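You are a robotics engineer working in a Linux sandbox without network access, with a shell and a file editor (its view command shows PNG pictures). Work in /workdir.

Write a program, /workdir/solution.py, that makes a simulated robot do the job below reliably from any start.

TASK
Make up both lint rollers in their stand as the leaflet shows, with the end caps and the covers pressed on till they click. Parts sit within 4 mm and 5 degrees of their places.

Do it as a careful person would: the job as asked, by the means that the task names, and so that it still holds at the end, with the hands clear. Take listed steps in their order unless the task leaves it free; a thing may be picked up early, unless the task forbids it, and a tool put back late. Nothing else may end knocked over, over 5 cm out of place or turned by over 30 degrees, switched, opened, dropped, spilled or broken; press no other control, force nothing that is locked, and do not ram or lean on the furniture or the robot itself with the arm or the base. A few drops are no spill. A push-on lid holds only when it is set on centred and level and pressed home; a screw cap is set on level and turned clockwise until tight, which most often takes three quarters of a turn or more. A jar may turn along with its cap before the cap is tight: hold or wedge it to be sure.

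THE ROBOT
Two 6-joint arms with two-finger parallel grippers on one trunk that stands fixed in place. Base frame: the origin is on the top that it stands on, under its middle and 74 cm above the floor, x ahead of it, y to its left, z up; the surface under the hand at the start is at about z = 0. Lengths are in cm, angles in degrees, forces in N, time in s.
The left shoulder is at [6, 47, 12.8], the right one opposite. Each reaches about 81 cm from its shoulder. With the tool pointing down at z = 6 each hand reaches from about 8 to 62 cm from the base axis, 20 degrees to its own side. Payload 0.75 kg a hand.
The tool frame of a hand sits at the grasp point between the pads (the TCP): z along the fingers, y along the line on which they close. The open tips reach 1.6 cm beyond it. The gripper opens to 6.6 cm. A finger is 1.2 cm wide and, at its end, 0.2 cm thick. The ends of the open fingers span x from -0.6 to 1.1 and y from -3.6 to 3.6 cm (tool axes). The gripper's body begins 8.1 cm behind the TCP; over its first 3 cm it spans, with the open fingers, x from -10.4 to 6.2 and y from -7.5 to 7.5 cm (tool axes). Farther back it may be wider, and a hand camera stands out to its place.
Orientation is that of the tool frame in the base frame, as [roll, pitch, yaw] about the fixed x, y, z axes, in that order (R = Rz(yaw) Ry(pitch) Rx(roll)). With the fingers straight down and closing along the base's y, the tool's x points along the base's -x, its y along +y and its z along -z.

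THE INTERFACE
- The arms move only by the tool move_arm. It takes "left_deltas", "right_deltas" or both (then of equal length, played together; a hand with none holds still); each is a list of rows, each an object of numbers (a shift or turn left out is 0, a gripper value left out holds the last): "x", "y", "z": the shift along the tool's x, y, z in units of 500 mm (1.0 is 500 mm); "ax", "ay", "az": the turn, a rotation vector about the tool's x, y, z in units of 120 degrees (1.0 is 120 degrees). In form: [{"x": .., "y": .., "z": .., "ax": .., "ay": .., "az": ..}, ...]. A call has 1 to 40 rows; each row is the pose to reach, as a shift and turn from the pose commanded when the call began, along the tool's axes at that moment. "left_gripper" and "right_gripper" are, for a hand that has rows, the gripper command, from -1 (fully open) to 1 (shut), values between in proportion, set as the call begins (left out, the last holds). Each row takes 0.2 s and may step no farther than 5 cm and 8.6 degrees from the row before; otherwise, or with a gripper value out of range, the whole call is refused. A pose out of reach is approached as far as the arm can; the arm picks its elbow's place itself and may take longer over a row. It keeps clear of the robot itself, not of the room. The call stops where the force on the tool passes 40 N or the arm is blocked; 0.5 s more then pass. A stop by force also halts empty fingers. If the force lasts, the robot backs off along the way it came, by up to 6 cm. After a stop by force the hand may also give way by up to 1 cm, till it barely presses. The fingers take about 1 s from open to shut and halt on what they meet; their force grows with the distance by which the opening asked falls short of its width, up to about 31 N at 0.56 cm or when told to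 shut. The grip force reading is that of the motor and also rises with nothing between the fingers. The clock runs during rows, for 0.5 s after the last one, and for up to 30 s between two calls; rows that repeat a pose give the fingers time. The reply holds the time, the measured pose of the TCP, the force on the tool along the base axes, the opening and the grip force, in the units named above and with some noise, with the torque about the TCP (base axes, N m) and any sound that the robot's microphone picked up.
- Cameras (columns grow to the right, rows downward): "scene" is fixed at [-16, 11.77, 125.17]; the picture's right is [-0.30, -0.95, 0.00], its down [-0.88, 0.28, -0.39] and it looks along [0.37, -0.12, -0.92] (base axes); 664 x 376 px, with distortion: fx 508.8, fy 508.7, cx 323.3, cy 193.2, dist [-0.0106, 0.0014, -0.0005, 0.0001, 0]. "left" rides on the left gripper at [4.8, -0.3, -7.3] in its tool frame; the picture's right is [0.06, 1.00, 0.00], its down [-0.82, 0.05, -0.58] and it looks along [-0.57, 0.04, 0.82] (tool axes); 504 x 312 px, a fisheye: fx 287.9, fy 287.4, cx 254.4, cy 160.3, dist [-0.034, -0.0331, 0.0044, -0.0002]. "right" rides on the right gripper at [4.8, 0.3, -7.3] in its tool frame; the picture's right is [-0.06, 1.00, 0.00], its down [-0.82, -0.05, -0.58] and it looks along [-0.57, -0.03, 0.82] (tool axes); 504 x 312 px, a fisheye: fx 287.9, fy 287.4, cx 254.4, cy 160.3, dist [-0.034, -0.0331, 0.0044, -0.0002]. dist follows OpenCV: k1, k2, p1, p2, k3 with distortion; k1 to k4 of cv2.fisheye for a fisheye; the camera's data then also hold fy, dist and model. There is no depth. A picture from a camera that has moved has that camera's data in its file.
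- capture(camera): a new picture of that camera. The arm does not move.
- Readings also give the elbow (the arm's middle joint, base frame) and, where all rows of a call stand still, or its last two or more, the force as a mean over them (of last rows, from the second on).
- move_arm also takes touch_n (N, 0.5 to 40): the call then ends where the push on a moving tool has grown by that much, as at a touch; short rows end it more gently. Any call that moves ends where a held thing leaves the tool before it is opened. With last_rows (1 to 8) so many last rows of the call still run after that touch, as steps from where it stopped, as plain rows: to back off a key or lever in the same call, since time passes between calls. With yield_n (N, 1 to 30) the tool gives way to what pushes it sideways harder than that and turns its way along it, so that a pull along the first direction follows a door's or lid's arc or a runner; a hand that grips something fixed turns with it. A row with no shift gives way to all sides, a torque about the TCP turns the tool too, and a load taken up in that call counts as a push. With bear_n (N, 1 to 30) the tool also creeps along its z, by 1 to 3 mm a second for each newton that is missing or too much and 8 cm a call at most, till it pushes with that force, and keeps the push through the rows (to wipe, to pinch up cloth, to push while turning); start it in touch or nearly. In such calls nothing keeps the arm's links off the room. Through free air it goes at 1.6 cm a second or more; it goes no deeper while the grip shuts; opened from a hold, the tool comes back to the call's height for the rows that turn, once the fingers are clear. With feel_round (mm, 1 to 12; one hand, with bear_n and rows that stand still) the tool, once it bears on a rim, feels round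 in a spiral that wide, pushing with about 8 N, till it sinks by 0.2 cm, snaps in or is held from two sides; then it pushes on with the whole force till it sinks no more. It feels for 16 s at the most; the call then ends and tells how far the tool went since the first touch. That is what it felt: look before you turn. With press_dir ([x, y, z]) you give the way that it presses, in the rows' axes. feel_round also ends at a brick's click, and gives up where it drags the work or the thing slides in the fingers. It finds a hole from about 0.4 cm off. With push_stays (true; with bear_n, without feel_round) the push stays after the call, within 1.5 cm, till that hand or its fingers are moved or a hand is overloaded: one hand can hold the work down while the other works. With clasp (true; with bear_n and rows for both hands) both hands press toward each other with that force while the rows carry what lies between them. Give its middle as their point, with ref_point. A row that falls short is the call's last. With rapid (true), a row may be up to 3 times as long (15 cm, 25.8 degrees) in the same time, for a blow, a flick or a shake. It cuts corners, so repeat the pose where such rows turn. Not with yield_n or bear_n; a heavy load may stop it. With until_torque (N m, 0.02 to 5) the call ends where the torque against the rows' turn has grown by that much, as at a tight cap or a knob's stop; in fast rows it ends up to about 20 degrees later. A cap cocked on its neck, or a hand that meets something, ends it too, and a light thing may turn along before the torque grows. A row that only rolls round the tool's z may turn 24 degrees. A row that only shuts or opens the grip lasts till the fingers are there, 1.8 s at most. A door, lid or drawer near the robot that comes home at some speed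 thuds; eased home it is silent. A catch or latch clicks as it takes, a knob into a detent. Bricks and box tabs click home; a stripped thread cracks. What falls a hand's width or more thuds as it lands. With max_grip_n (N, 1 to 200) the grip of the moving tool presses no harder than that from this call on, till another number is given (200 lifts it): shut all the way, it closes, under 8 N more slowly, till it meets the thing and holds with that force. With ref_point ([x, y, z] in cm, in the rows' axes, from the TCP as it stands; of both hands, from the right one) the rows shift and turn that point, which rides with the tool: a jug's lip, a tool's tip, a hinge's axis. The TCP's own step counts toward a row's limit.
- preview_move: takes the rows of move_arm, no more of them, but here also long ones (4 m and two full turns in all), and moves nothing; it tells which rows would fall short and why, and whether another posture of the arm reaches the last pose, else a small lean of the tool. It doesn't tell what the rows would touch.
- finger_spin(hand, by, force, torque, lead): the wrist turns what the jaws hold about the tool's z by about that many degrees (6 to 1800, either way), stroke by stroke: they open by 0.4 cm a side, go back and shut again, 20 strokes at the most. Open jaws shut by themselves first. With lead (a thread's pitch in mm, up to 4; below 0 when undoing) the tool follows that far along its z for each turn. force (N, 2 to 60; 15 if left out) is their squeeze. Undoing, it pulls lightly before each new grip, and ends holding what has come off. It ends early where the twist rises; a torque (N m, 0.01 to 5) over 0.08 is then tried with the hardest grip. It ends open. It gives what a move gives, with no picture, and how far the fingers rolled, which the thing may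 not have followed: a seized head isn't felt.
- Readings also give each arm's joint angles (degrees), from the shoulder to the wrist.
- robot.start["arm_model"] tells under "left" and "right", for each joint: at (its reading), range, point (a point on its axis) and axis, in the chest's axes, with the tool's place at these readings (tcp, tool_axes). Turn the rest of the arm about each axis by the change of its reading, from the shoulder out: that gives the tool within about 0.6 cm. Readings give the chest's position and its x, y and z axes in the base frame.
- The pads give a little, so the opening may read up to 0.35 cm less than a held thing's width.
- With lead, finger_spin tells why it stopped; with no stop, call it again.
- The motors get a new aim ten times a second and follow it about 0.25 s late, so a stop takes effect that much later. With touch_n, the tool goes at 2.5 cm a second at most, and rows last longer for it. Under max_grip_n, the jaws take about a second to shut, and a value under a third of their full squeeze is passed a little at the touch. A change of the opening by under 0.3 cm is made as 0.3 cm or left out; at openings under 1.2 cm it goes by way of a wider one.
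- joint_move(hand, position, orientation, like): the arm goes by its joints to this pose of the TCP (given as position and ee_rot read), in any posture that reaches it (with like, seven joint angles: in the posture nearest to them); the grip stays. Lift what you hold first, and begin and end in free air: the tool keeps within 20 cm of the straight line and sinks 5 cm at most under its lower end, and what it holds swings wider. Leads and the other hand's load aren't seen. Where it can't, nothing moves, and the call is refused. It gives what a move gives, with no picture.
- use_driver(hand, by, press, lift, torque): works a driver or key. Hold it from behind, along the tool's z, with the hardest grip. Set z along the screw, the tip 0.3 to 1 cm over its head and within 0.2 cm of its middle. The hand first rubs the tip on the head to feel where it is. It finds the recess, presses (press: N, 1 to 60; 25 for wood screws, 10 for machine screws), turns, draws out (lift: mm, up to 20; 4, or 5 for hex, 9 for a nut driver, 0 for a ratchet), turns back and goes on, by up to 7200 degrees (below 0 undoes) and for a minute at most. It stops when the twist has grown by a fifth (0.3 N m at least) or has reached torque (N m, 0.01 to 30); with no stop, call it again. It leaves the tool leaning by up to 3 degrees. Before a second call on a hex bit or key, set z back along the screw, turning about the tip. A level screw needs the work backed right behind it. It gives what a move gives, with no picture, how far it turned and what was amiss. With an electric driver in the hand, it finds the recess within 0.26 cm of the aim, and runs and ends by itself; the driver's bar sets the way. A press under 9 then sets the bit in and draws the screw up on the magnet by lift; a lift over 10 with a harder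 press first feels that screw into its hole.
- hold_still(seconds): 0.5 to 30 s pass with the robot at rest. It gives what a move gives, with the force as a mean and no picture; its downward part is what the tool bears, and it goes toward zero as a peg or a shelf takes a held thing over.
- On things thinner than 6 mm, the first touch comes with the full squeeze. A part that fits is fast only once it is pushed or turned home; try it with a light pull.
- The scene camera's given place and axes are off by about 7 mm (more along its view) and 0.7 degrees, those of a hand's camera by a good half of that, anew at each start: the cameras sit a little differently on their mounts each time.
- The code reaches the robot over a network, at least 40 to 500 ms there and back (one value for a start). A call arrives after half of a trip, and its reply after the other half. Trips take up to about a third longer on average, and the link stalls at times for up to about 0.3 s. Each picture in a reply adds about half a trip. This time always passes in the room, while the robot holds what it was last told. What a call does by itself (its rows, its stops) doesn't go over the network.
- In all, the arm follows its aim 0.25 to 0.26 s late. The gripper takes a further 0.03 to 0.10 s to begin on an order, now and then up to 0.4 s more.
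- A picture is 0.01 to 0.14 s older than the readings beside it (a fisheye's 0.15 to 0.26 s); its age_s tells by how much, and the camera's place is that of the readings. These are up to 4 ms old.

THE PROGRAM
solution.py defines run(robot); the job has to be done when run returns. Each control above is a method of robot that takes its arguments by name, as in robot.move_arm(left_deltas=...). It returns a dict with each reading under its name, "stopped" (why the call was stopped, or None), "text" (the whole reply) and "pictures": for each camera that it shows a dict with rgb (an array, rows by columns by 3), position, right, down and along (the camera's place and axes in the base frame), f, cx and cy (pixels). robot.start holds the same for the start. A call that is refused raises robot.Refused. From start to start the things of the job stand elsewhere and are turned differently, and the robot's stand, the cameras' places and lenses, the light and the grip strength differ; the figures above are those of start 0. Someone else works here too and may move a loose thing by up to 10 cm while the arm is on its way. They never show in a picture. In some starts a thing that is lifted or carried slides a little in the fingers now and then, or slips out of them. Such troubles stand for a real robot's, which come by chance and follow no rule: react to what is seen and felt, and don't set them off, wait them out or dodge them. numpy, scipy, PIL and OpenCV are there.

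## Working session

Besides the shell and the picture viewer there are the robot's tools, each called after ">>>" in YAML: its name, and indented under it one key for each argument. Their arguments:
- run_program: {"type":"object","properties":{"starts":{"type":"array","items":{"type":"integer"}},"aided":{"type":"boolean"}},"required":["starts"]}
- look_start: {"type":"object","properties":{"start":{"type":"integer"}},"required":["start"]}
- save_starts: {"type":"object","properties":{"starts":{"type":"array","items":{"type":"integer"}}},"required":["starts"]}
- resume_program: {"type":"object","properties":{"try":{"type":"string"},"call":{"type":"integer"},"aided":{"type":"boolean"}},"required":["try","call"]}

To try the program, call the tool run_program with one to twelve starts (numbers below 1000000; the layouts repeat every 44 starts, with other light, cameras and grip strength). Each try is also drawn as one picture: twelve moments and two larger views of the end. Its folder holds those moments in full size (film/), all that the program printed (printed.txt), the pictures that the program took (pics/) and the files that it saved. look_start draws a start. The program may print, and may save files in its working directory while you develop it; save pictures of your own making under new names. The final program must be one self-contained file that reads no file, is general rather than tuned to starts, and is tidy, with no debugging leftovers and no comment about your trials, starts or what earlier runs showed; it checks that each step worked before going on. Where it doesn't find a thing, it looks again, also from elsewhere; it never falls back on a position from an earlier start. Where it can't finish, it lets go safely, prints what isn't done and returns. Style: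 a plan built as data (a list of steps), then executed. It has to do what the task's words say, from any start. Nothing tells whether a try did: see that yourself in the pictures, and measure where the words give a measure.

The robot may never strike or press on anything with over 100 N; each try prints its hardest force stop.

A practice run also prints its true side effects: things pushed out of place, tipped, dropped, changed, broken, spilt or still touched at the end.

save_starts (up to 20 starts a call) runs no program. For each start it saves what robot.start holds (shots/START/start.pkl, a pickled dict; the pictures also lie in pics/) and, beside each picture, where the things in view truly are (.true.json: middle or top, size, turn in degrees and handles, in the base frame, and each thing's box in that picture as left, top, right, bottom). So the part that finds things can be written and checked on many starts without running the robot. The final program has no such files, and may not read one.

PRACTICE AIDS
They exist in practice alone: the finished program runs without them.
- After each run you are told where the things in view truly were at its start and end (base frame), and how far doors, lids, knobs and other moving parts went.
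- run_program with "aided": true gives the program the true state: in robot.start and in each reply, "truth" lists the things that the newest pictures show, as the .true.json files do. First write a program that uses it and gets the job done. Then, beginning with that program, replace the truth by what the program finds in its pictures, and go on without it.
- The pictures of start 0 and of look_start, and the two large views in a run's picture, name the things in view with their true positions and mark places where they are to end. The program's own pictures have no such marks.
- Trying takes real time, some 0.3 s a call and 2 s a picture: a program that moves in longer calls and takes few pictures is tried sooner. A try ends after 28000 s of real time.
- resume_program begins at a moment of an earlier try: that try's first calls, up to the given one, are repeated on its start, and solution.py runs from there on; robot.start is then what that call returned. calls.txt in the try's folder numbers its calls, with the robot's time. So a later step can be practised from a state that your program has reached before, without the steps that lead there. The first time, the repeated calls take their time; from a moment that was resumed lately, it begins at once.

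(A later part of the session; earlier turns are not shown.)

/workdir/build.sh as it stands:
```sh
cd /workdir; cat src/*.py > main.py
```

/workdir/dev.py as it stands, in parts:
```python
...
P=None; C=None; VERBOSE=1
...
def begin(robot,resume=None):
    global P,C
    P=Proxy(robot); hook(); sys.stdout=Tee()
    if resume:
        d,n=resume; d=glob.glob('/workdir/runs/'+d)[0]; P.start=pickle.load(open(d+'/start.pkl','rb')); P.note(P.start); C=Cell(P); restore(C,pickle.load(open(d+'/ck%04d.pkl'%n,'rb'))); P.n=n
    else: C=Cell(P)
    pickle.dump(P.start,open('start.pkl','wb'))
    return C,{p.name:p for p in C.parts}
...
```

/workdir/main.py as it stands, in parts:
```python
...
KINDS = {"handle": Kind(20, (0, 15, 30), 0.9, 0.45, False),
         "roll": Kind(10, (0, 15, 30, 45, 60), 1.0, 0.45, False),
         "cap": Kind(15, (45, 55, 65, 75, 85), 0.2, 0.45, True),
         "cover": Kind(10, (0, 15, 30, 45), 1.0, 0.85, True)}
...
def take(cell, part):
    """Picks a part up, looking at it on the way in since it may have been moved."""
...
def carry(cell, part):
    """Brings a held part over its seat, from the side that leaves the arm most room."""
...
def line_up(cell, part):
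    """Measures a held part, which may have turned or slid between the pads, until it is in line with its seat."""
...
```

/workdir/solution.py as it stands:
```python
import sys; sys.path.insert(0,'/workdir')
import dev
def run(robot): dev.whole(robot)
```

```bash
cd /workdir && cat dev.py rep.py mv.py ed.py; ls runs | tail -40
```

```text
"""dev harness: logging, checkpoints"""
import sys,pickle,warnings,time,glob,os; sys.path.insert(0,'/workdir'); warnings.simplefilter('ignore')
import main as M
from main import *
np.set_printoptions(precision=2,suppress=True,linewidth=200)
NAMES={'handle':'roller handle','roll':'sticky roll','cap':'end cap','cover':'roller cover'}
class Proxy:
    def __init__(s,r): s.r=r; s.start=r.start; s.Refused=r.Refused; s.n=0; s.truth={}; s.t=0; s.note(r.start)
    def note(s,rep):
        for t in rep.get('truth') or []: s.truth[t['name']]=dict(t,n=s.n)
        s.t=rep.get('t',s.t); s.last=rep
    def __getattr__(s,k):
        def f(**a):
            s.n+=1
            try: rep=getattr(s.r,k)(**a)
            except s.Refused as e: print('  #%d refused'%s.n,k,str(e)[:150],a.get('hand'),np.array(a.get('like',0)),'from',[deg(x.joints) for x in C.arms]); s.n-=1; raise
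            s.note(rep)
            extra=[l for l in rep['text'].splitlines() if k!='capture' and not l.startswith(('t:','left_','right_','chest','left joints','right joints','stops so far'))]
            if extra: print('  #%d'%s.n,k,'TEXT',extra)
            return rep
        return f
P=None; C=None; VERBOSE=1
class Tee:
    def __init__(s): s.f=open("log.txt","w"); s.o=sys.stdout
    def write(s,t):
        s.f.write(t); s.f.flush(); s.b=getattr(s,"b","")+t
        while "\n" in s.b:
            l,s.b=s.b.split("\n",1)
            if l.startswith(("LEFT","Could","Not done")): s.o.write(l[:260]+"\n")
    def flush(s): s.o.flush()
def tname(p): return p.name.split()[0]+' '+NAMES[p.kind]
def terr(p):
    t=P.truth.get(tname(p)); s=P.truth.get('lint roller stand')
    if not t or not s or p.pose is None: return ''
    rel=place(inv(C.stand.pose),p.middle)+np.array(s['centre'])*[1,1,0]
    return 'true %s tilt %s (#%d) err %s'%(t['centre'],t.get('tilt'),t['n'],rel-t['centre'])
def draw(v,things,k=2):
    im=cv2.resize(np.clip(v.rgb*1.3,0,255).astype(np.uint8)[...,::-1],None,fx=k,fy=k,interpolation=cv2.INTER_CUBIC)
    def dot(u,col): cv2.circle(im,(int((u[0]+.5)*k),int((u[1]+.5)*k)),1,col,-1)
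    for t in things:
        for s in t.shapes:
            for u in v.project(place(t.pose_in(v),v.outline(t,s)[0])): dot(u,(0,255,255))
        for m in v.match(t,3):
            for u,e in zip(v.project(place(t.pose_in(v),m.points)),m.errors()): dot(u,(0,255,0) if abs(e)<1.2 else (0,0,255))
    return im
def state(c):
    return dict(arms=[{k:getattr(a,k) for k in('errors','colour_cast','aim','drag','mount','joints','reading','opening')} for a in c.arms],board=c.board.pose,stand=c.stand.pose,cradles=c.cradles,
        parts=[dict({k:getattr(p,k) for k in('pose','fitted','clicked','upright','last_seen','taken_from')},carrier=p.carrier and getattr(p.carrier,'side','base')) for p in c.parts],n=P.n if P else 0,random=c.random.bit_generator.state)
def restore(c,s):
    for a,d in zip(c.arms,s['arms']): a.__dict__.update(d)
    c.board.pose,c.stand.pose,c.cradles=s['board'],s['stand'],s['cradles']; c.random.bit_generator.state=s['random']
    for i,(p,d) in enumerate(zip(c.parts,s['parts'])):
        if isinstance(d,tuple): d=dict(pose=d[0],carrier=d[1],fitted=d[2],last_seen=d[3],clicked=s['clicked'][i]); old=True
        else: old=False
        p.__dict__.update(d); p.carrier={None:None,'left':c.arms[0],'right':c.arms[1],'base':p.base}[p.carrier]
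        if old and p.fitted: p.hand_to(p.base)
def vdump(v): return dict(side=v.arm.side,pic=v.picture,states=list(v.states.values()))
def vload(c,d):
    keep=[(a.joints,a.reading,a.opening) for a in c.arms]
    for a,s in zip(c.arms,d['states']): a.joints,a.reading,a.opening=s
    v=View(d['pic'],[a for a in c.arms if a.side==d['side']][0])
    for a,s in zip(c.arms,keep): a.joints,a.reading,a.opening=s
    return v
def checkpoint(tag=''):
    pickle.dump(state(C),open('ck%04d.pkl'%P.n,'wb')); print('== #%d t=%.0f'%(P.n,P.t),tag,flush=True)
_vi=View.__init__
def vi(s,picture,arm=None): _vi(s,picture,arm); s.picture=picture
View.__init__=vi
def hook():
    _fit=M.fit; _slide=Arm.slide; _id=Cell.identify; _cg=M.choose_grasp
    def fit(doubts,views,doubt,nudge=False):
        if sys._getframe(1).f_code.co_name=='fit_best': return _fit(doubts,views,doubt,nudge)
        pickle.dump(dict(state=state(C),doubts=[(t.name,d) for t,d in doubts.items()],doubt=doubt,views=[vdump(v) for v in views],nudge=nudge,truth=P.truth),open('fit%04d.pkl'%P.n,'wb'))
        before=[t.world for t in doubts]; r=_fit(doubts,views,doubt,nudge)
        for t,b,q in zip(doubts,before,r):
            m=shift(getattr(t,'length',0)/2*Z); g=gap(b@m,t.world@m)
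            print('  #%d fit %s %.2f moved %.2f cm %.1f deg'%(P.n,t.name,q,norm(g[:3]),deg(norm(g[3:]))),*((terr(t),'mis',np.array(t.misplacement()) if t.base.pose is not None and nudge else '') if isinstance(t,Part) else ()))
        cv2.imwrite('fit%04d.jpg'%P.n,np.hstack([draw(v,doubts) for v in views])); return r
    _fb=M.fit_best
    def fit_best(part,guesses,views,*a):
        b=part.pose; _fb(part,guesses,views,*a)
        if b is not None and part.pose is not None:
            pads=shift(TIP-KINDS[part.kind].beyond*Z); g=untwist(inv(pads)@part.pose@inv(b)@pads); print('  #%d inhand %s shift'%(P.n,part.name),g[:3],'turn',deg(g[3:]))
    M.fit_best=fit_best
    _cv=M.covered
    def covered(c,cover,views):
        r=_cv(c,cover,views); roll=[p for p in c.parts if (p.kind,p.colour)==('roll',cover.colour)][0]
        t=likeness('clear '+cover.colour,np.hstack([v.samples(place(roll.world,np.outer(np.linspace(.2,.7,8),roll.length*Z))) for v in views[:-1]]))
        print('  #%d covered'%P.n,r,'tint %.2f of %d'%((t>.2).mean(),len(t)),'top off',place(inv(c.stand.pose@shift(cover.base.offset))@cover.world,cover.length*Z)[:2],terr(cover)); return r
    M.covered=covered
    def slide(s,goal,*a,**k):
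        g0=gap(s.tool,goal); _slide(s,goal,*a,**k); g=gap(s.tool,goal)
        if VERBOSE: print('  #%d slide'%P.n,sys._getframe(1).f_code.co_name,g0[:3],'left',g[:3],'%.1f deg'%deg(norm(g[3:])),'F',s.force,'w',s.opening)
    def identify(s,views,low,high):
        miss=s.missing(); t=time.time(); pickle.dump(dict(state=state(C),views=[vdump(v) for v in views],low=low,high=high,truth=P.truth),open('id%04d.pkl'%P.n,'wb')); _id(s,views,low,high)
        print('  #%d identify %d views %.0f s'%(P.n,len(views),time.time()-t))
        for p in miss:
            if p.pose is None: print('    ',p.name,'MISSING')
            else: print('    ',p.name,p.middle,'axis',p.pose[:3,2],terr(p))
    def cg(c,p):
        t=time.time(); r=_cg(c,p); a,h=r.arm,r.hold; print('  grasp',a.side,'h %.1f pitch %.0f'%(h[2,3],-deg(np.arcsin(h[2,2]))),'cam','under' if h[2,0]<0 else 'over','tool z',(p.world@h)[:3,2],'open',r.opening,'%.1f s'%(time.time()-t)); return r
    M.fit=fit; Arm.slide=slide; Cell.identify=identify; M.choose_grasp=cg
def begin(robot,resume=None):
    global P,C
    P=Proxy(robot); hook(); sys.stdout=Tee()
    if resume:
        d,n=resume; d=glob.glob('/workdir/runs/'+d)[0]; P.start=pickle.load(open(d+'/start.pkl','rb')); P.note(P.start); C=Cell(P); restore(C,pickle.load(open(d+'/ck%04d.pkl'%n,'rb'))); P.n=n
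    else: C=Cell(P)
    pickle.dump(P.start,open('start.pkl','wb'))
    return C,{p.name:p for p in C.parts}
def whole(robot,resume=None,upto=None):
    c,N=begin(robot,resume); plan=M.make_plan(c)[:upto]
    if resume: plan[0].finished=True
    for st in plan:
        def act(cell,part,f=st.action,st=st):
            checkpoint('begin '+st.text); f(cell,part)
        st.action=act
    try: M.execute(c,plan)
    finally: checkpoint('end'); print('LEFT t=%.0f'%P.t,[s.text for s in plan if not s.done],'RETRIES',[(s.text,s.attempts) for s in plan if s.attempts>1])
import sys,glob,re,numpy as np
def vec(s): return np.array([float(x) for x in s.split()])
for d in sorted(sum([glob.glob('runs/'+a) for a in sys.argv[1:]],[]),key=lambda d:(d[5:8],int(d.split('start')[1]))):
    L=open(d+'/log.txt').read().splitlines(); print('##',d); clicks=[]; seen=set()
    for i,l in enumerate(L):
        if 'heard: snap' in l:
            m=re.search(r'F \[(.*?)\]',L[i+1]); clicks.append((L[i+1].split()[2],vec(m.group(1))[2]) if m else '?')
        elif 'refused' in l or 'TEXT' in l:
            k=re.sub(r'[-\d. ]+','',l)[:90]
            if k not in seen: print(re.sub(' +',' ',l)[:260])
            seen.add(k)
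        elif 'inhand' in l:
            a,b=map(vec,re.findall(r'\[(.*?)\]',l))
            if np.abs(a).max()>.7 or np.abs(b).max()>5: print(l)
        elif ' fit ' in l and 'err' in l:
            q=float(l.split(' moved')[0].split()[-1]); e=vec(re.search(r'err \[(.*?)\]',l).group(1)); first=' fit ' not in L[i-1]; own=l.rstrip().endswith('mis')
            if first and (q<.3 or np.abs(e).max()>(.5 if own else .25)): print(l[:170])
        elif 'covered' in l:
            o=vec(re.search(r'top off \[(.*?)\]',l).group(1))
            if 'False' in l or np.hypot(*o)>.25: print(l[:170])
        elif 'MISSING' in l: print(l)
        elif l.startswith('     ') and 'err' in l and np.abs(vec(re.search(r'err \[(.*?)\]',l).group(1))).max()>.35: print(l[:170])
        elif l.startswith('Could'):
            if l not in seen: print(l[:150])
            seen.add(l)
    print('   clicks',' '.join('%s%.0f'%('' if c[0]=='press_home' else c[0]+':',c[1]) if c!='?' else c for c in clicks))
import sys,cv2,numpy as np,glob
T=[]
for a in sys.argv[1:]:
    d,n=a.split(':'); im=cv2.imread(glob.glob(f'runs/{d}')[0]+f'/fit{int(n):04d}.jpg')
    for i in range(im.shape[1]//1008):
        t=cv2.resize(im[:,i*1008:i*1008+1008],None,fx=.62,fy=.62,interpolation=cv2.INTER_AREA); cv2.putText(t,a[-12:],(4,16),0,.55,(0,255,255),1); T.append(t)
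c=3 if len(T)>4 else 2
while len(T)%c: T.append(T[0]*0)
cv2.imwrite('my/a.png',np.vstack([np.hstack(T[i:i+c]) for i in range(0,len(T),c)]))
import os; os.chdir('/workdir')
def _p(f): return f if os.path.exists(f) else 'src/'+f
def sub(f,a,b):
    f=_p(f); s=open(f).read(); assert s.count(a)==1,(f,a,s.count(a)); open(f,'w').write(s.replace(a,b))
def between(f,a,b,new):
    f=_p(f); s=open(f).read(); i=s.index(a); j=s.index(b,i) if b else len(s); open(f,'w').write(s[:i]+new+s[j:])
021_start44
021_start47
021_start49
021_start50
021_start51
021_start52
021_start53
021_start54
021_start55
021_start57
021_start58
021_start66
022_start60
022_start61
023_start60
023_start61
023_start62
023_start63
023_start64
023_start65
023_start67
023_start68
023_start69
023_start70
023_start71
023_start72
024_start69
025_start67
026_start73
026_start74
026_start75
026_start76
026_start77
026_start78
026_start79
026_start80
026_start81
026_start82
026_start85
026_start86
```

```bash
cd /workdir && sh build.sh && cp main.py solution.py && for s in 73 74 75 76 77 78 79 80 81 82 85 86; do echo "## $s"; grep -n -E "begin set the (large|small) handle|grasp |left the" runs/026_start$s/log.txt | head -12 | cut -c1-200; done
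```

```text
## 73
11:== #122 t=150 begin set the small handle in its place
12:  grasp left h 12.5 pitch 15 cam over tool z [-0.25  0.   -0.97] open 4.0 0.6 s
47:== #179 t=234 begin set the large handle in its place
48:  grasp left h 13.5 pitch 15 cam over tool z [-0.26  0.   -0.97] open 4.640000000000001 0.2 s
85:  grasp right h 8.1 pitch 45 cam under tool z [-0.5   0.5  -0.71] open 6.199999999999999 0.6 s
128:  grasp right h 6.0 pitch 30 cam under tool z [ 0.71 -0.5  -0.5 ] open 5.199999999999999 0.4 s
168:  grasp left h 2.1 pitch 65 cam under tool z [ 0.33 -0.34 -0.88] open 5.6 0.2 s
212:  grasp right h 2.0 pitch 75 cam over tool z [-0.13  0.09 -0.99] open 4.6 0.6 s
## 74
11:== #120 t=171 begin set the small handle in its place
12:  grasp left h 12.5 pitch 15 cam over tool z [-0.25 -0.   -0.97] open 4.0 0.2 s
45:== #174 t=264 begin set the large handle in its place
46:  grasp left h 12.9 pitch 15 cam under tool z [-0.26 -0.   -0.97] open 4.640000000000001 0.1 s
82:  grasp left h 7.9 pitch 15 cam under tool z [ 0.   -0.97 -0.25] open 6.199999999999999 0.5 s
124:  grasp right h 6.0 pitch 30 cam under tool z [ 0.67 -0.56 -0.49] open 5.199999999999999 0.3 s
162:  grasp left h 2.0 pitch 55 cam under tool z [ 0.19 -0.54 -0.82] open 5.6 0.2 s
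206:  grasp left h 1.8 pitch 55 cam over tool z [ 0.59  0.13 -0.8 ] open 4.6 0.3 s
## 75
11:== #124 t=147 begin set the small handle in its place
14:  grasp left h 12.9 pitch 15 cam under tool z [-0.26 -0.   -0.97] open 4.0 0.2 s
48:== #185 t=234 begin set the large handle in its place
51:  grasp left h 13.5 pitch 15 cam over tool z [-0.25 -0.   -0.97] open 4.640000000000001 0.2 s
89:  grasp left h 7.9 pitch 15 cam under tool z [ 0.68 -0.68 -0.26] open 6.199999999999999 0.4 s
135:  grasp right h 6.0 pitch 30 cam under tool z [-0.61  0.61 -0.5 ] open 5.199999999999999 0.2 s
173:  grasp left h 2.0 pitch 75 cam over tool z [ 0.06 -0.2  -0.98] open 5.6 0.3 s
222:  grasp right h 2.0 pitch 75 cam over tool z [-0.1   0.12 -0.99] open 4.6 0.5 s
## 76
11:== #124 t=152 begin set the small handle in its place
12:  grasp left h 12.5 pitch 15 cam over tool z [-0.26  0.   -0.97] open 4.0 1.0 s
46:== #180 t=239 begin set the large handle in its place
47:  grasp left h 13.5 pitch 15 cam over tool z [-0.26  0.   -0.97] open 4.640000000000001 0.2 s
85:  grasp right h 8.1 pitch 45 cam under tool z [-0.45  0.54 -0.71] open 6.199999999999999 0.5 s
127:  grasp right h 6.0 pitch 30 cam under tool z [ 0.82 -0.3  -0.49] open 5.199999999999999 0.4 s
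167:  grasp left h 2.0 pitch 75 cam over tool z [-0.06 -0.14 -0.99] open 4.5 0.4 s
206:  grasp left h 1.9 pitch 65 cam over tool z [-0.05 -0.23 -0.97] open 5.6 0.4 s
258:  grasp right h 2.2 pitch 75 cam under tool z [ 0.33  0.01 -0.94] open 4.6 0.4 s
## 77
11:== #121 t=149 begin set the small handle in its place
12:  grasp left h 12.5 pitch 15 cam over tool z [-0.25 -0.   -0.97] open 4.0 0.2 s
40:== #165 t=218 begin set the small handle in its place
61:== #202 t=262 begin set the large handle in its place
62:  grasp left h 13.5 pitch 15 cam over tool z [-0.26 -0.   -0.97] open 4.640000000000001 0.2 s
99:  grasp left h 7.9 pitch 15 cam under tool z [ 0.09 -0.96 -0.26] open 6.199999999999999 0.6 s
146:  grasp right h 6.0 pitch 30 cam under tool z [ 0.56 -0.66 -0.5 ] open 5.199999999999999 0.4 s
184:  grasp left h 2.1 pitch 65 cam under tool z [-0.11 -0.41 -0.9 ] open 5.6 0.4 s
233:  grasp right h 2.2 pitch 75 cam under tool z [ 0.32  0.03 -0.95] open 4.6 0.3 s
## 78
11:== #123 t=150 begin set the small handle in its place
12:  grasp left h 12.5 pitch 15 cam over tool z [-0.26  0.   -0.97] open 4.0 0.2 s
51:== #183 t=236 begin set the large handle in its place
52:  grasp left h 13.5 pitch 15 cam over tool z [-0.25  0.   -0.97] open 4.640000000000001 0.2 s
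90:  grasp left h 7.9 pitch 15 cam under tool z [ 0.17 -0.95 -0.26] open 6.199999999999999 0.4 s
133:  grasp right h 6.0 pitch 30 cam under tool z [-0.07  0.87 -0.5 ] open 5.199999999999999 0.3 s
171:  grasp left h 2.1 pitch 65 cam under tool z [ 0.1  -0.37 -0.92] open 5.6 0.3 s
214:  grasp right h 2.2 pitch 75 cam under tool z [-0.21  0.07 -0.98] open 4.6 0.3 s
## 79
11:== #121 t=146 begin set the small handle in its place
12:  grasp left h 12.5 pitch 15 cam over tool z [-0.26 -0.   -0.97] open 4.0 0.7 s
46:== #176 t=228 begin set the large handle in its place
47:  grasp left h 13.5 pitch 15 cam over tool z [-0.26 -0.   -0.97] open 4.640000000000001 0.2 s
62:  #198 move_arm TEXT ['stopped in row 8 (left hand): the held thing left the tool; the commanded pose is now the measured one']
63:Could not set the large handle in its place: the large handle has left the fingers.
64:== #200 t=260 begin set the large handle in its place
67:  grasp left h 13.5 pitch 15 cam over tool z [-0.26 -0.   -0.97] open 4.640000000000001 0.2 s
82:  #231 joint_move TEXT ['stopped (left hand): the held thing left the tool; the commanded pose is now the measured one']
83:Could not set the large handle in its place: the large handle has left the fingers.
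84:== #233 t=302 begin set the large handle in its place
87:  grasp left h 13.5 pitch 15 cam over tool z [-0.13 -0.03 -0.99] open 4.640000000000001 0.2 s
## 80
11:== #122 t=175 begin set the small handle in its place
14:  grasp left h 12.5 pitch 15 cam over tool z [-0.26  0.   -0.96] open 4.0 0.2 s
49:== #192 t=290 begin set the large handle in its place
50:  grasp left h 12.9 pitch 15 cam under tool z [-0.26  0.   -0.96] open 4.640000000000001 0.1 s
88:  grasp right h 8.1 pitch 45 cam under tool z [-0.36  0.61 -0.7 ] open 6.199999999999999 0.4 s
130:  grasp right h 6.0 pitch 30 cam under tool z [-0.43  0.75 -0.5 ] open 5.199999999999999 0.5 s
168:  grasp left h 2.1 pitch 65 cam under tool z [ 0.05 -0.39 -0.92] open 5.6 0.2 s
218:  grasp right h 2.1 pitch 65 cam under tool z [ 0.34 -0.38 -0.86] open 4.6 0.1 s
## 81
11:== #120 t=158 begin set the small handle in its place
14:  grasp left h 12.5 pitch 15 cam over tool z [-0.26  0.   -0.97] open 4.0 0.2 s
47:== #185 t=262 begin set the large handle in its place
48:  grasp left h 13.5 pitch 15 cam over tool z [-0.25  0.   -0.97] open 4.640000000000001 0.2 s
86:  grasp right h 8.1 pitch 45 cam under tool z [-0.24  0.67 -0.7 ] open 6.199999999999999 0.4 s
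127:  grasp right h 6.0 pitch 30 cam under tool z [ 0.79 -0.36 -0.49] open 5.199999999999999 0.3 s
165:  grasp left h 2.1 pitch 65 cam under tool z [ 0.32 -0.3  -0.9 ] open 5.6 0.7 s
211:  grasp right h 2.2 pitch 75 cam under tool z [-0.03 -0.08 -1.  ] open 4.6 0.5 s
## 82
13:== #138 t=188 begin set the small handle in its place
16:  grasp left h 12.5 pitch 15 cam over tool z [-0.26  0.   -0.97] open 4.0 0.6 s
49:== #207 t=279 begin set the large handle in its place
50:  grasp left h 12.9 pitch 15 cam under tool z [-0.25  0.   -0.97] open 4.640000000000001 0.2 s
63:  #221 move_arm TEXT ['stopped in row 7 (left hand): the held thing left the tool; the commanded pose is now the measured one']
64:Could not set the large handle in its place: the large handle has left the fingers.
65:== #223 t=302 begin set the large handle in its place
68:  grasp left h 13.9 pitch 15 cam under tool z [-0.26 -0.   -0.97] open 4.640000000000001 0.2 s
106:  grasp left h 7.9 pitch 15 cam under tool z [ 0.49 -0.84 -0.26] open 6.199999999999999 0.7 s
147:  grasp right h 6.0 pitch 30 cam under tool z [-0.55  0.66 -0.51] open 5.199999999999999 0.2 s
184:  grasp left h 2.1 pitch 65 cam under tool z [ 0.02 -0.4  -0.92] open 5.6 0.3 s
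229:  grasp left h 1.9 pitch 65 cam over tool z [-0.26 -0.12 -0.96] open 4.6 0.3 s
## 85
11:== #120 t=149 begin set the small handle in its place
14:  grasp left h 12.5 pitch 15 cam over tool z [-0.26  0.   -0.97] open 4.0 0.2 s
49:== #190 t=253 begin set the large handle in its place
50:  grasp left h 13.5 pitch 15 cam over tool z [-0.26  0.   -0.97] open 4.640000000000001 0.2 s
63:  #206 move_arm TEXT ['stopped in row 7 (left hand): the held thing left the tool; the commanded pose is now the measured one']
64:Could not set the large handle in its place: the large handle has left the fingers.
65:== #208 t=279 begin set the large handle in its place
68:  grasp left h 13.5 pitch 15 cam over tool z [-0.25 -0.   -0.97] open 4.640000000000001 0.3 s
107:  grasp right h 8.1 pitch 45 cam under tool z [ 0.3  -0.64 -0.71] open 6.199999999999999 0.4 s
149:  grasp right h 6.0 pitch 30 cam under tool z [-0.66  0.56 -0.5 ] open 5.199999999999999 0.3 s
188:  grasp left h 2.1 pitch 65 cam under tool z [ 0.38 -0.07 -0.92] open 5.6 0.6 s
234:  grasp left h 2.0 pitch 55 cam under tool z [ 0.27 -0.59 -0.76] open 4.6 0.2 s
## 86
11:== #124 t=182 begin set the small handle in its place
14:  grasp left h 12.5 pitch 15 cam over tool z [-0.26 -0.   -0.97] open 4.0 0.2 s
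48:== #190 t=297 begin set the large handle in its place
49:  grasp left h 13.5 pitch 15 cam over tool z [-0.26  0.   -0.97] open 4.640000000000001 0.2 s
63:  #208 move_arm TEXT ['stopped in row 8 (left hand): the held thing left the tool; the commanded pose is now the measured one']
64:Could not set the large handle in its place: the large handle has left the fingers.
65:== #210 t=331 begin set the large handle in its place
68:  grasp left h 13.5 pitch 15 cam over tool z [-0.26  0.   -0.97] open 4.640000000000001 0.3 s
106:  grasp right h 7.9 pitch 15 cam under tool z [ 0.95  0.17 -0.26] open 6.199999999999999 0.6 s
147:  grasp right h 4.3 pitch 45 cam over tool z [-0.4  -0.58 -0.71] open 5.199999999999999 0.2 s
189:  grasp right h 2.1 pitch 65 cam under tool z [-0.21  0.34 -0.92] open 5.6 0.3 s
238:  grasp right h 2.0 pitch 75 cam over tool z [ 0.18  0.3  -0.94] open 3.4999999999999996 0.4 s
```

>>> run_program:
  starts: [100]

```text
start 100: the program ran to its end; ended at 1191 s after 868 calls; force stops 0; side effects: none; picture: runs/027_start100/film.png
truly, at the start (base frame, cm): large roller handle middle [32.3, 25.9, 4.2], turned -90.0 degrees; large sticky roll middle [27.1, -17.4, 5.8], turned -105.0 degrees; small roller handle middle [31.3, 15.9, 4.2], turned -90.0 degrees; small sticky roll middle [27.4, -36.0, 4.8], turned 125.0 degrees; large end cap middle [48.9, 1.0, 1.5], turned 19.0 degrees; large roller cover middle [41.0, -7.8, 3.4], turned 43.0 degrees; small end cap middle [45.6, 13.9, 1.6], turned 59.0 degrees; small roller cover middle [16.9, -16.3, 2.9], turned 135.0 degrees; lint roller stand middle [29.5, -1.0, 3.3], turned -90.0 degrees; lint roller board middle [32.5, -1.0, 2.2], turned -90.0 degrees; lint roller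 leaflet middle [62.1, 0.3, 13.3], turned -90.0 degrees
truly, at the end (base frame, cm): large roller handle middle [30.1, 3.8, 12.3], turned 174.0 degrees; large sticky roll middle [30.1, 3.8, 16.6], turned -85.0 degrees; small roller handle middle [30.1, -5.8, 11.3], turned 138.0 degrees; small sticky roll middle [30.2, -5.8, 15.6], turned 124.0 degrees; large end cap middle [30.1, 3.8, 22.5], turned -86.0 degrees; large roller cover middle [30.1, 3.8, 17.4], turned -172.0 degrees; small end cap middle [30.1, -5.8, 20.5], turned 44.0 degrees; small roller cover middle [30.1, -5.8, 16.4], turned -154.0 degrees
Both lint rollers are made up.
```

View /workdir/runs/027_start100/film.png

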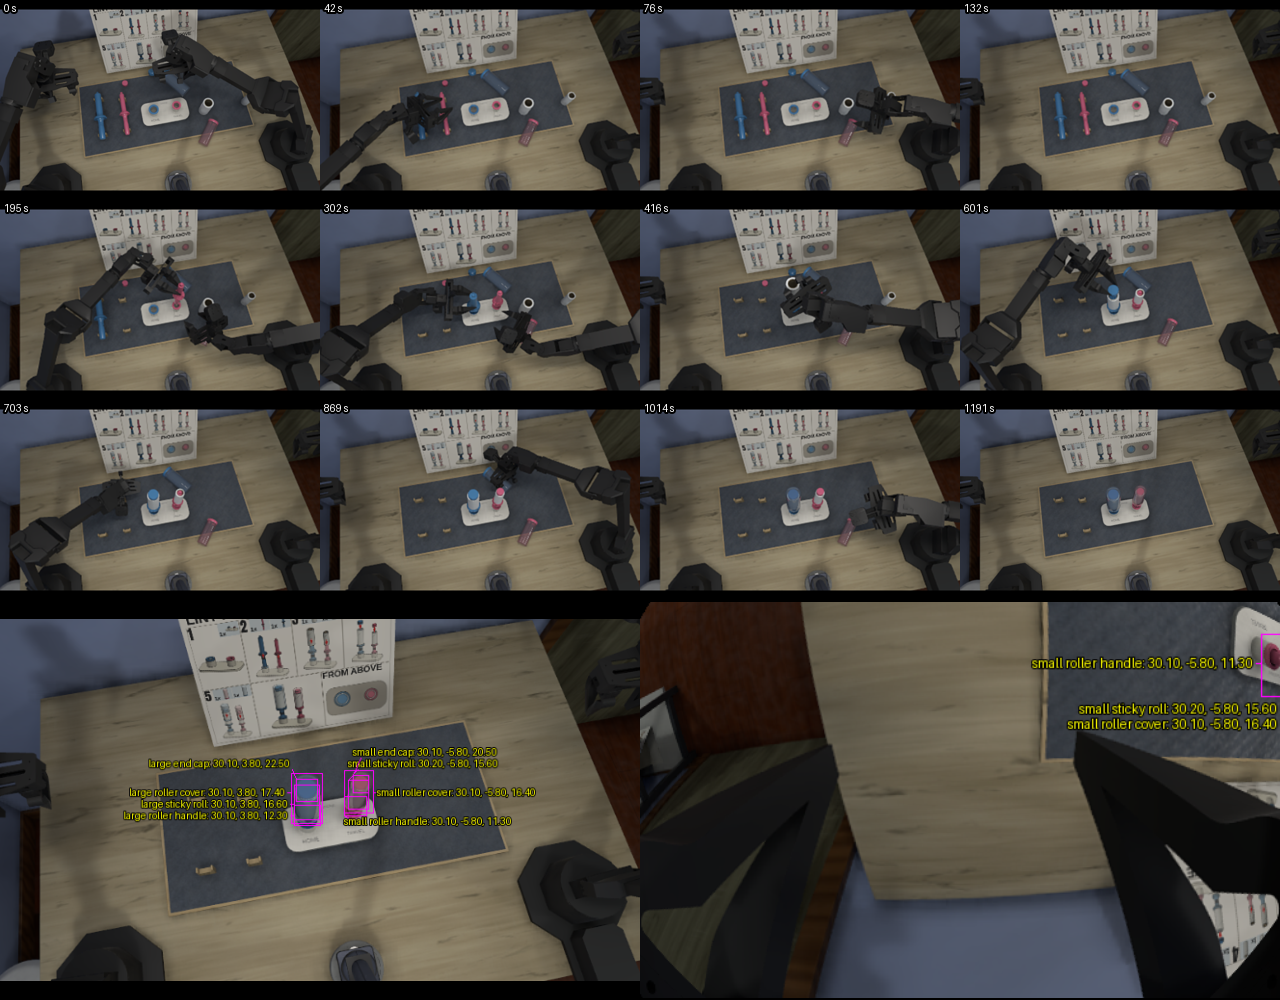

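```bash
cd /workdir && sed -n 46,125p runs/026_start79/log.txt | cut -c1-220
```

```text
== #176 t=228 begin set the large handle in its place
  grasp left h 13.5 pitch 15 cam over tool z [-0.26 -0.   -0.97] open 4.640000000000001 0.2 s
  #187 fit large handle 0.70 moved 0.04 cm 0.1 deg true [32.3, 25.9, 4.2] tilt 90 (#187) err [ 0.04  0.04 -0.09] mis 
  #187 fit large handle 0.69 moved 0.05 cm 0.1 deg true [32.3, 25.9, 4.2] tilt 90 (#187) err [ 0.04  0.04 -0.1 ] mis 
  #187 fit large handle 0.69 moved 2.02 cm 0.1 deg true [32.3, 25.9, 4.2] tilt 90 (#187) err [ 0.05  0.04 -0.09] mis 
  #187 fit large handle 0.69 moved 1.95 cm 0.1 deg true [32.3, 25.9, 4.2] tilt 90 (#187) err [ 0.02  0.04 -0.1 ] mis 
  #187 fit large handle 0.36 moved 2.79 cm 0.2 deg true [32.3, 25.9, 4.2] tilt 90 (#187) err [ 1.28  0.04 -0.04] mis 
  #187 fit large handle 0.32 moved 1.47 cm 0.2 deg true [32.3, 25.9, 4.2] tilt 90 (#187) err [-2.46  0.04 -0.07] mis 
  #188 slide reach [-0.91 -0.1  -3.16] left [-0.03  0.09 -0.22] 0.3 deg F [ 2.4 -0.8  4.1] w 4.68
  #190 fit large handle 0.70 moved 0.10 cm 0.2 deg true [32.3, 25.9, 4.2] tilt 90 (#190) err [-0.03  0.   -0.15] mis 
  #191 slide creep [-0.26  0.06 -0.86] left [ 0.01 -0.05 -0.06] 0.3 deg F [ 2.4 -1.4  3.1] w 4.68
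  #192 slide creep [-0.23 -0.01 -0.87] left [-0.08 -0.01 -0.12] 0.2 deg F [ 1.9 -0.5  3.8] w 4.68
  #193 slide creep [-0.25 -0.01 -0.86] left [-0.07  0.03  0.01] 0.1 deg F [ 1.6 -0.3  4.5] w 4.68
  #194 slide creep [-0.28  0.01 -0.86] left [-0.06  0.05 -0.08] 0.2 deg F [ 2.7 -0.2  4.1] w 4.68
  #195 slide creep [-0.11  0.04 -0.26] left [ 0.09 -0.08  0.15] 0.2 deg F [1.6 0.5 4.6] w 4.68
  #196 slide reach [ 0.06 -0.06  0.16] left [ 0.07 -0.02  0.11] 0.3 deg F [-8.9  5.6 -0.7] w 4.68
  #198 move_arm TEXT ['stopped in row 8 (left hand): the held thing left the tool; the commanded pose is now the measured one']
Could not set the large handle in its place: the large handle has left the fingers.
== #200 t=260 begin set the large handle in its place
  #214 identify 3 views 1 s
     large handle [32.   26.01  4.07] axis [ 1.  0. -0.] true [32.4, 26.0, 4.2] tilt 90 (#214) err [ 0.12 -0.03 -0.12]
  grasp left h 13.5 pitch 15 cam over tool z [-0.26 -0.   -0.97] open 4.640000000000001 0.2 s
  #220 fit large handle 0.70 moved 0.09 cm 0.1 deg true [32.4, 26.0, 4.2] tilt 90 (#220) err [ 0.04  0.01 -0.14] mis 
  #220 fit large handle 0.70 moved 0.10 cm 0.1 deg true [32.4, 26.0, 4.2] tilt 90 (#220) err [ 0.03  0.01 -0.15] mis 
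  #220 fit large handle 0.70 moved 2.07 cm 0.1 deg true [32.4, 26.0, 4.2] tilt 90 (#220) err [ 0.04  0.01 -0.15] mis 
  #220 fit large handle 0.70 moved 1.90 cm 0.2 deg true [32.4, 26.0, 4.2] tilt 90 (#220) err [ 0.02  0.01 -0.15] mis 
  #220 fit large handle 0.36 moved 2.43 cm 0.3 deg true [32.4, 26.0, 4.2] tilt 90 (#220) err [ 1.69  0.01 -0.09] mis 
  #220 fit large handle 0.34 moved 1.55 cm 0.2 deg true [32.4, 26.0, 4.2] tilt 90 (#220) err [-2.34  0.01 -0.12] mis 
  #221 slide reach [-0.95 -0.03 -3.26] left [0.04 0.03 0.02] 0.1 deg F [ 3.3 -1.3  3.8] w 4.59
  #223 fit large handle 0.71 moved 0.11 cm 0.1 deg true [32.4, 26.0, 4.2] tilt 90 (#223) err [-0.06 -0.01 -0.16] mis 
  #224 slide creep [-0.28  0.02 -0.86] left [-0.13  0.06 -0.09] 0.3 deg F [ 2.  -0.4  3.8] w 4.59
  #225 slide creep [-0.31  0.04 -0.85] left [ 0.1  -0.03 -0.04] 0.2 deg F [ 2.8 -0.6  2.6] w 4.59
  #226 slide creep [-0.2  -0.   -0.88] left [-0.05  0.05 -0.09] 0.5 deg F [ 2.2 -0.6  2.9] w 4.59
  #227 slide creep [-0.23  0.03 -0.87] left [-0.06 -0.05 -0.04] 0.2 deg F [ 2.3 -0.3  3.5] w 4.59
  #228 slide creep [-0.06 -0.02 -0.11] left [-0.   -0.01  0.05] 0.1 deg F [ 2.6 -0.8  4.3] w 4.59
  #230 slide take [0. 0. 7.] left [0.02 0.01 0.26] 0.5 deg F [-0.3 -1.3 -6.2] w 2.49
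  #231 joint_move TEXT ['stopped (left hand): the held thing left the tool; the commanded pose is now the measured one']
Could not set the large handle in its place: the large handle has left the fingers.
== #233 t=302 begin set the large handle in its place
  #244 identify 3 views 1 s
     large handle [32.5  24.76  3.51] axis [0.97 0.19 0.13] true [32.9, 24.7, 3.6] tilt 83 (#244) err [ 0.11  0.01 -0.08]
  grasp left h 13.5 pitch 15 cam over tool z [-0.13 -0.03 -0.99] open 4.640000000000001 0.2 s
  #248 fit large handle 0.69 moved 0.13 cm 0.0 deg true [32.9, 24.7, 3.6] tilt 83 (#248) err [-0.02 -0.   -0.09] mis 
  #248 fit large handle 0.69 moved 0.14 cm 0.0 deg true [32.9, 24.7, 3.6] tilt 83 (#248) err [-0.02 -0.   -0.09] mis 
  #248 fit large handle 0.64 moved 1.94 cm 0.2 deg true [32.9, 24.7, 3.6] tilt 83 (#248) err [0.15 0.04 0.11] mis 
  #248 fit large handle 0.63 moved 1.69 cm 0.2 deg true [32.9, 24.7, 3.6] tilt 83 (#248) err [-0.18 -0.04 -0.3 ] mis 
  #248 fit large handle 0.33 moved 2.34 cm 0.2 deg true [32.9, 24.7, 3.6] tilt 83 (#248) err [1.7  0.35 0.44] mis 
  #248 fit large handle 0.26 moved 1.37 cm 0.3 deg true [32.9, 24.7, 3.6] tilt 83 (#248) err [-2.44 -0.47 -0.58] mis 
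  #249 slide reach [-0.49 -0.16 -3.35] left [-0.12  0.   -0.18] 0.2 deg F [ 1.4 -0.4  4.1] w 4.59
  #251 fit large handle 0.69 moved 0.05 cm 0.1 deg true [32.9, 24.7, 3.6] tilt 83 (#251) err [-0.05 -0.01 -0.11] mis 
  #252 slide creep [-0.18 -0.02 -0.88] left [-0.01 -0.01  0.15] 0.3 deg F [0.7 0.  4.6] w 4.59
  #253 slide creep [-0.15 -0.03 -0.89] left [-0.02 -0.11 -0.03] 0.2 deg F [ 2.  -1.2  4.2] w 4.59
  #254 slide creep [-0.14 -0.09 -0.89] left [ 0.09  0.09 -0.16] 0.1 deg F [0.9 0.1 4.7] w 4.59
  #255 slide creep [-0.06  0.01 -0.9 ] left [-0.01 -0.    0.09] 0.1 deg F [ 0.8 -0.3  3.7] w 4.59
  #257 slide take [0. 0. 7.] left [-0.02  0.03  0.26] 0.2 deg F [ 1.3 -1.1 -6.5] w 2.49
  #275 inhand large handle shift [ 0.16  0.   -0.1 ] turn [0.02 0.11 0.09]
  #275 fit large handle 0.61 moved 0.03 cm 0.2 deg true [30.1, 4.0, 18.8] tilt 1 (#275) err [-0.04  0.07 -0.02] mis [0.37 6.51 0.55]
  #275 fit stand 0.74 moved 0.07 cm 0.3 deg
  #276 slide reach [ 0.02 -0.24 -1.59] left [-0.14  0.19 -0.53] 0.8 deg F [1.1 0.1 3.8] w 2.49
  #277 slide reach [-0.14  0.19 -0.53] left [0.06 0.   0.02] 0.2 deg F [ 1.3 -1.7  2.9] w 2.49
  #278 slide creep [ 0.04  0.   -0.4 ] left [ 0.06 -0.02 -0.04] 0.2 deg F [ 0.6 -2.4  3.9] w 2.49
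  #279 slide creep [ 0.05 -0.01 -0.4 ] left [-0.02 -0.07  0.07] 0.2 deg F [ 0.1 -1.8  3.5] w 2.49
  #280 slide creep [ 0.01 -0.05 -0.4 ] left [ 0.03 -0.02  0.02] 0.6 deg F [ 0.2 -1.3  4.1] w 2.49
  #281 slide creep [ 0.02 -0.03 -0.4 ] left [-0.1   0.02 -0.09] 0.3 deg F [ 2.7 -0.3  3.5] w 2.49
  #282 slide creep [-0.05 -0.   -0.4 ] left [0.08 0.04 0.09] 0.1 deg F [-0.3  0.   3.3] w 2.49
  #283 slide creep [ 0.02  0.02 -0.4 ] left [ 0.06 -0.02 -0.03] 0.1 deg F [ 0.8 -1.5  3.8] w 2.49
  #284 slide creep [ 0.05 -0.01 -0.4 ] left [-0.01  0.08  0.09] 0.1 deg F [-1.  -0.4  4.8] w 2.49
  #285 slide creep [ 0.01  0.04 -0.4 ] left [ 0.06 -0.09 -0.12] 0.2 deg F [ 0.8 -2.   4.2] w 2.49
  #286 slide creep [ 0.04 -0.04 -0.4 ] left [-0.   -0.09 -0.04] 0.2 deg F [ 0.1 -1.5  3.6] w 2.49
  #287 slide creep [ 0.01 -0.07 -0.4 ] left [-0.12  0.01  0.07] 0.3 deg F [ 1.  -0.2  3.7] w 2.49
  #288 slide creep [-0.07 -0.02 -0.4 ] left [-0.02  0.1  -0.04] 0.2 deg F [1.9 1.5 5. ] w 2.49
  #289 slide creep [-0.04  0.05 -0.28] left [0.01 0.03 0.06] 0.1 deg F [ 1.5 -0.3  2.7] w 2.49
  #291 slide let_go [1.19 6.65 1.82] left [-0.2   0.16 -0.04] 0.7 deg F [ 7.8 -6.8 -3.3] w 4.59
  #296 fit large handle 0.61 moved 0.05 cm 0.4 deg true [30.1, 3.8, 12.3] tilt 0 (#296) err [-0.06 -0.   -0.07] mis [ 0.02 -0.04  0.26]
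  #296 fit stand 0.71 moved 0.05 cm 0.3 deg
== #296 t=381 begin set the large roll in its place
  #328 identify 6 views 4 s
     large cover [ 39.67 -22.42   3.29] axis [-0.98  0.2  -0.03] true [39.9, -22.5, 3.4] tilt 90 (#328) err [-0.04  0.05 -0.05]
     small cover [ 37.27 -34.9    2.89] axis [-0.03 -1.   -0.02] true [37.5, -34.9, 2.9] tilt 90 (#328) err [-0.12 -0.02  0.05]
  grasp right h 8.1 pitch 45 cam under tool z [-0.45  0.54 -0.71] open 6.199999999999999 0.4 s
```

```bash
cd /workdir && ls runs | sed 's/_start/ /' | awk '{a[$1]=a[$1]" "$2} END{for(k in a) print k, a[k]}' | sort | tail -16; sed -n 49,70p runs/026_start85/log.txt | cut -c1-200; sed -n 200,210p runs/026_start85/calls.txt | cut -c1-250
cat > solution.py <<'E'
import sys; sys.path.insert(0,'/workdir')
import dev
from dev import *
def run(robot):
    c,N=dev.begin(robot,('026_start85',190))
    M.KINDS['handle'].squeeze=200; M.KINDS['handle'].beyond=1.5
    import main; main.ROOMY=(2.0,1.5,0.0)
    p=N['large handle']
    try:
        M.take(c,p); M.carry(c,p); print('LEFT kept',p.carrier.opening)
    except M.Trouble as e: print('Could not',e,dev.P.n)
E
```

```text
012  0
013  0
014  0
015  0
016  0
017  0 15 3
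018  15
019  1 12 2 22 39 4 40 43
020  0
021  44 47 49 50 51 52 53 54 55 57 58 66
022  60 61
023  60 61 62 63 64 65 67 68 69 70 71 72
024  69
025  67
026  73 74 75 76 77 78 79 80 81 82 85 86
027  100
== #190 t=253 begin set the large handle in its place
  grasp left h 13.5 pitch 15 cam over tool z [-0.26  0.   -0.97] open 4.640000000000001 0.2 s
  #197 fit large handle 0.65 moved 0.02 cm 0.2 deg true [32.3, 25.9, 4.2] tilt 90 (#197) err [ 0.08  0.   -0.11] mis 
  #197 fit large handle 0.65 moved 0.02 cm 0.2 deg true [32.3, 25.9, 4.2] tilt 90 (#197) err [ 0.07  0.   -0.12] mis 
  #197 fit large handle 0.65 moved 1.99 cm 0.2 deg true [32.3, 25.9, 4.2] tilt 90 (#197) err [ 0.08  0.   -0.11] mis 
  #197 fit large handle 0.65 moved 1.98 cm 0.2 deg true [32.3, 25.9, 4.2] tilt 90 (#197) err [ 0.06  0.   -0.12] mis 
  #197 fit large handle 0.32 moved 2.50 cm 0.3 deg true [32.3, 25.9, 4.2] tilt 90 (#197) err [ 1.58  0.   -0.04] mis 
  #197 fit large handle 0.29 moved 1.26 cm 0.3 deg true [32.3, 25.9, 4.2] tilt 90 (#197) err [-2.67  0.   -0.09] mis 
  #198 slide reach [-0.87 -0.04 -3.25] left [-0.06  0.02 -0.11] 0.1 deg F [1.6 0.1 4.1] w 4.6
  #200 fit large handle 0.65 moved 0.06 cm 0.2 deg true [32.3, 25.9, 4.2] tilt 90 (#200) err [ 0.02 -0.01 -0.12] mis 
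  #201 slide creep [-0.28  0.01 -0.86] left [-0.04 -0.1   0.01] 0.3 deg F [ 2.6 -0.7  3.3] w 4.6
  #202 slide creep [-0.27 -0.06 -0.86] left [ 0.04  0.1  -0.06] 0.1 deg F [ 2.  -0.3  4.6] w 4.6
  #203 slide creep [-0.21  0.04 -0.87] left [-0.1   0.01  0.08] 0.2 deg F [ 2.7 -1.1  3. ] w 4.6
  #204 slide creep [-0.28  0.02 -0.84] left [ 0.11 -0.   -0.09] 0.2 deg F [ 1.7 -0.8  4.3] w 4.6
  #206 move_arm TEXT ['stopped in row 7 (left hand): the held thing left the tool; the commanded pose is now the measured one']
Could not set the large handle in its place: the large handle has left the fingers.
== #208 t=279 begin set the large handle in its place
  #222 identify 3 views 1 s
     large handle [32.84 26.15  4.06] axis [1.   0.   0.01] true [32.5, 26.0, 4.2] tilt 90 (#222) err [ 0.08 -0.08 -0.13]
  grasp left h 13.5 pitch 15 cam over tool z [-0.25 -0.   -0.97] open 4.640000000000001 0.3 s
  #229 fit large handle 0.65 moved 0.02 cm 0.0 deg true [32.5, 26.0, 4.2] tilt 90 (#229) err [ 0.07 -0.09 -0.14] mis 
  #229 fit large handle 0.65 moved 0.03 cm 0.0 deg true [32.5, 26.0, 4.2] tilt 90 (#229) err [ 0.06 -0.09 -0.15] mis 
200 266.1 s capture
201 267.4 s move_arm
202 268.7 s move_arm
203 269.9 s move_arm
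204 271.2 s move_arm
205 273.0 s move_arm
206 275.6 s move_arm
207 277.3 s hold_still
208 278.9 s move_arm
209 280.5 s joint_move
210 282.0 s joint_move
```

>>> resume_program:
  try: "026_start85"
  call: 190
  aided: true

```text
start 85: the program ran to its end; ended at 279 s after 19 calls; force stops 0; side effects: lint large handle is still touched; picture: runs/028_start85/film.png
truly, at the start (base frame, cm): large roller handle middle [32.3, 25.9, 4.2], turned -90.0 degrees; large sticky roll middle [33.0, -27.0, 5.8], turned 29.0 degrees; small roller handle middle [31.3, 15.9, 4.2], turned -90.0 degrees; small sticky roll middle [23.3, -28.8, 4.8], turned 85.0 degrees; large end cap middle [45.4, 17.7, 1.6], turned 162.0 degrees; large roller cover middle [40.9, -5.8, 3.4], turned -152.0 degrees; small end cap middle [48.4, -1.5, 1.6], turned -17.0 degrees; small roller cover middle [47.7, -25.3, 2.9], turned 169.0 degrees; lint roller stand middle [29.5, -1.0, 3.3], turned -90.0 degrees; lint roller board middle [32.5, -1.0, 2.2], turned -90.0 degrees; lint roller leaflet middle [62.0, -1.0, 13.3], turned -90.0 degrees
truly, at the end (base frame, cm): large roller handle middle [30.0, 3.7, 19.1], turned 139.0 degrees; large sticky roll middle [33.0, -27.0, 5.8], turned 29.0 degrees; small roller handle middle [30.1, -5.8, 11.3], turned -125.0 degrees; small sticky roll middle [23.3, -28.8, 4.8], turned 85.0 degrees; large end cap middle [45.4, 17.7, 1.6], turned 162.0 degrees; large roller cover middle [41.1, -5.7, 3.4], turned 32.0 degrees; small end cap middle [48.4, -1.5, 1.6], turned -17.0 degrees; small roller cover middle [46.8, -25.0, 2.9], turned 165.0 degrees; lint roller stand middle [29.5, -1.0, 3.3], turned -90.0 degrees; lint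 roller board middle [32.5, -1.0, 2.2], turned -90.0 degrees; lint roller leaflet middle [62.0, -1.0, 13.3], turned -90.0 degrees
LEFT kept 2.3
```

```bash
cd /workdir && cat > solution.py <<'E'
import sys; sys.path.insert(0,'/workdir')
import dev
from dev import *
def run(robot):
    c,N=dev.begin(robot,('026_start85',190))
    M.KINDS['handle'].squeeze=200
    p=N['large handle']
    try:
        M.take(c,p); M.carry(c,p); M.line_up(c,p); print('LEFT kept',p.carrier.opening)
    except M.Trouble as e: print('Could not',e,dev.P.n)
E
```

```text
(no output)
```

>>> resume_program:
  try: "026_start85"
  call: 190
  aided: true

```text
start 85: the program ran to its end; ended at 298 s after 34 calls; force stops 0; side effects: lint large handle is still touched; picture: runs/029_start85/film.png
truly, at the start (base frame, cm): large roller handle middle [32.3, 25.9, 4.2], turned -90.0 degrees; large sticky roll middle [33.0, -27.0, 5.8], turned 29.0 degrees; small roller handle middle [31.3, 15.9, 4.2], turned -90.0 degrees; small sticky roll middle [23.3, -28.8, 4.8], turned 85.0 degrees; large end cap middle [45.4, 17.7, 1.6], turned 162.0 degrees; large roller cover middle [40.9, -5.8, 3.4], turned -152.0 degrees; small end cap middle [48.4, -1.5, 1.6], turned -17.0 degrees; small roller cover middle [47.7, -25.3, 2.9], turned 169.0 degrees; lint roller stand middle [29.5, -1.0, 3.3], turned -90.0 degrees; lint roller board middle [32.5, -1.0, 2.2], turned -90.0 degrees; lint roller leaflet middle [62.0, -1.0, 13.3], turned -90.0 degrees
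truly, at the end (base frame, cm): large roller handle middle [30.0, 4.0, 19.0], turned 173.0 degrees; large sticky roll middle [33.0, -27.0, 5.8], turned 29.0 degrees; small roller handle middle [30.1, -5.8, 11.3], turned -125.0 degrees; small sticky roll middle [23.3, -28.8, 4.8], turned 85.0 degrees; large end cap middle [45.4, 17.7, 1.6], turned 162.0 degrees; large roller cover middle [41.1, -5.7, 3.4], turned 32.0 degrees; small end cap middle [48.4, -1.5, 1.6], turned -17.0 degrees; small roller cover middle [46.8, -25.0, 2.9], turned 165.0 degrees; lint roller stand middle [29.5, -1.0, 3.3], turned -90.0 degrees; lint roller board middle [32.5, -1.0, 2.2], turned -90.0 degrees; lint roller leaflet middle [62.0, -1.0, 13.3], turned -90.0 degrees
LEFT kept 2.5
```

```bash
cd /workdir && cat > solution.py <<'E'
import sys; sys.path.insert(0,'/workdir')
import dev
from dev import *
def run(robot):
    c,N=dev.begin(robot,('026_start85',190))
    M.KINDS['handle'].beyond=1.5; M.ROOMY=(2.0,1.5,0.0)
    p=N['large handle']
    try:
        M.take(c,p); M.carry(c,p); M.line_up(c,p); print('LEFT kept',p.carrier.opening)
    except M.Trouble as e: print('Could not',e,dev.P.n)
E
```

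```text
(no output)
```

>>> resume_program:
  try: "026_start85"
  call: 190
  aided: true

```text
start 85: the program ran to its end; ended at 301 s after 34 calls; force stops 0; side effects: lint large handle is still touched; picture: runs/030_start85/film.png
truly, at the start (base frame, cm): large roller handle middle [32.3, 25.9, 4.2], turned -90.0 degrees; large sticky roll middle [33.0, -27.0, 5.8], turned 29.0 degrees; small roller handle middle [31.3, 15.9, 4.2], turned -90.0 degrees; small sticky roll middle [23.3, -28.8, 4.8], turned 85.0 degrees; large end cap middle [45.4, 17.7, 1.6], turned 162.0 degrees; large roller cover middle [40.9, -5.8, 3.4], turned -152.0 degrees; small end cap middle [48.4, -1.5, 1.6], turned -17.0 degrees; small roller cover middle [47.7, -25.3, 2.9], turned 169.0 degrees; lint roller stand middle [29.5, -1.0, 3.3], turned -90.0 degrees; lint roller board middle [32.5, -1.0, 2.2], turned -90.0 degrees; lint roller leaflet middle [62.0, -1.0, 13.3], turned -90.0 degrees
truly, at the end (base frame, cm): large roller handle middle [30.1, 4.1, 18.9], turned 138.0 degrees; large sticky roll middle [33.0, -27.0, 5.8], turned 29.0 degrees; small roller handle middle [30.1, -5.8, 11.3], turned -125.0 degrees; small sticky roll middle [23.3, -28.8, 4.8], turned 85.0 degrees; large end cap middle [45.4, 17.7, 1.6], turned 162.0 degrees; large roller cover middle [41.1, -5.7, 3.4], turned 32.0 degrees; small end cap middle [48.4, -1.5, 1.6], turned -17.0 degrees; small roller cover middle [46.8, -25.0, 2.9], turned 165.0 degrees; lint roller stand middle [29.5, -1.0, 3.3], turned -90.0 degrees; lint roller board middle [32.5, -1.0, 2.2], turned -90.0 degrees; lint roller leaflet middle [62.0, -1.0, 13.3], turned -90.0 degrees
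LEFT kept 2.3
```

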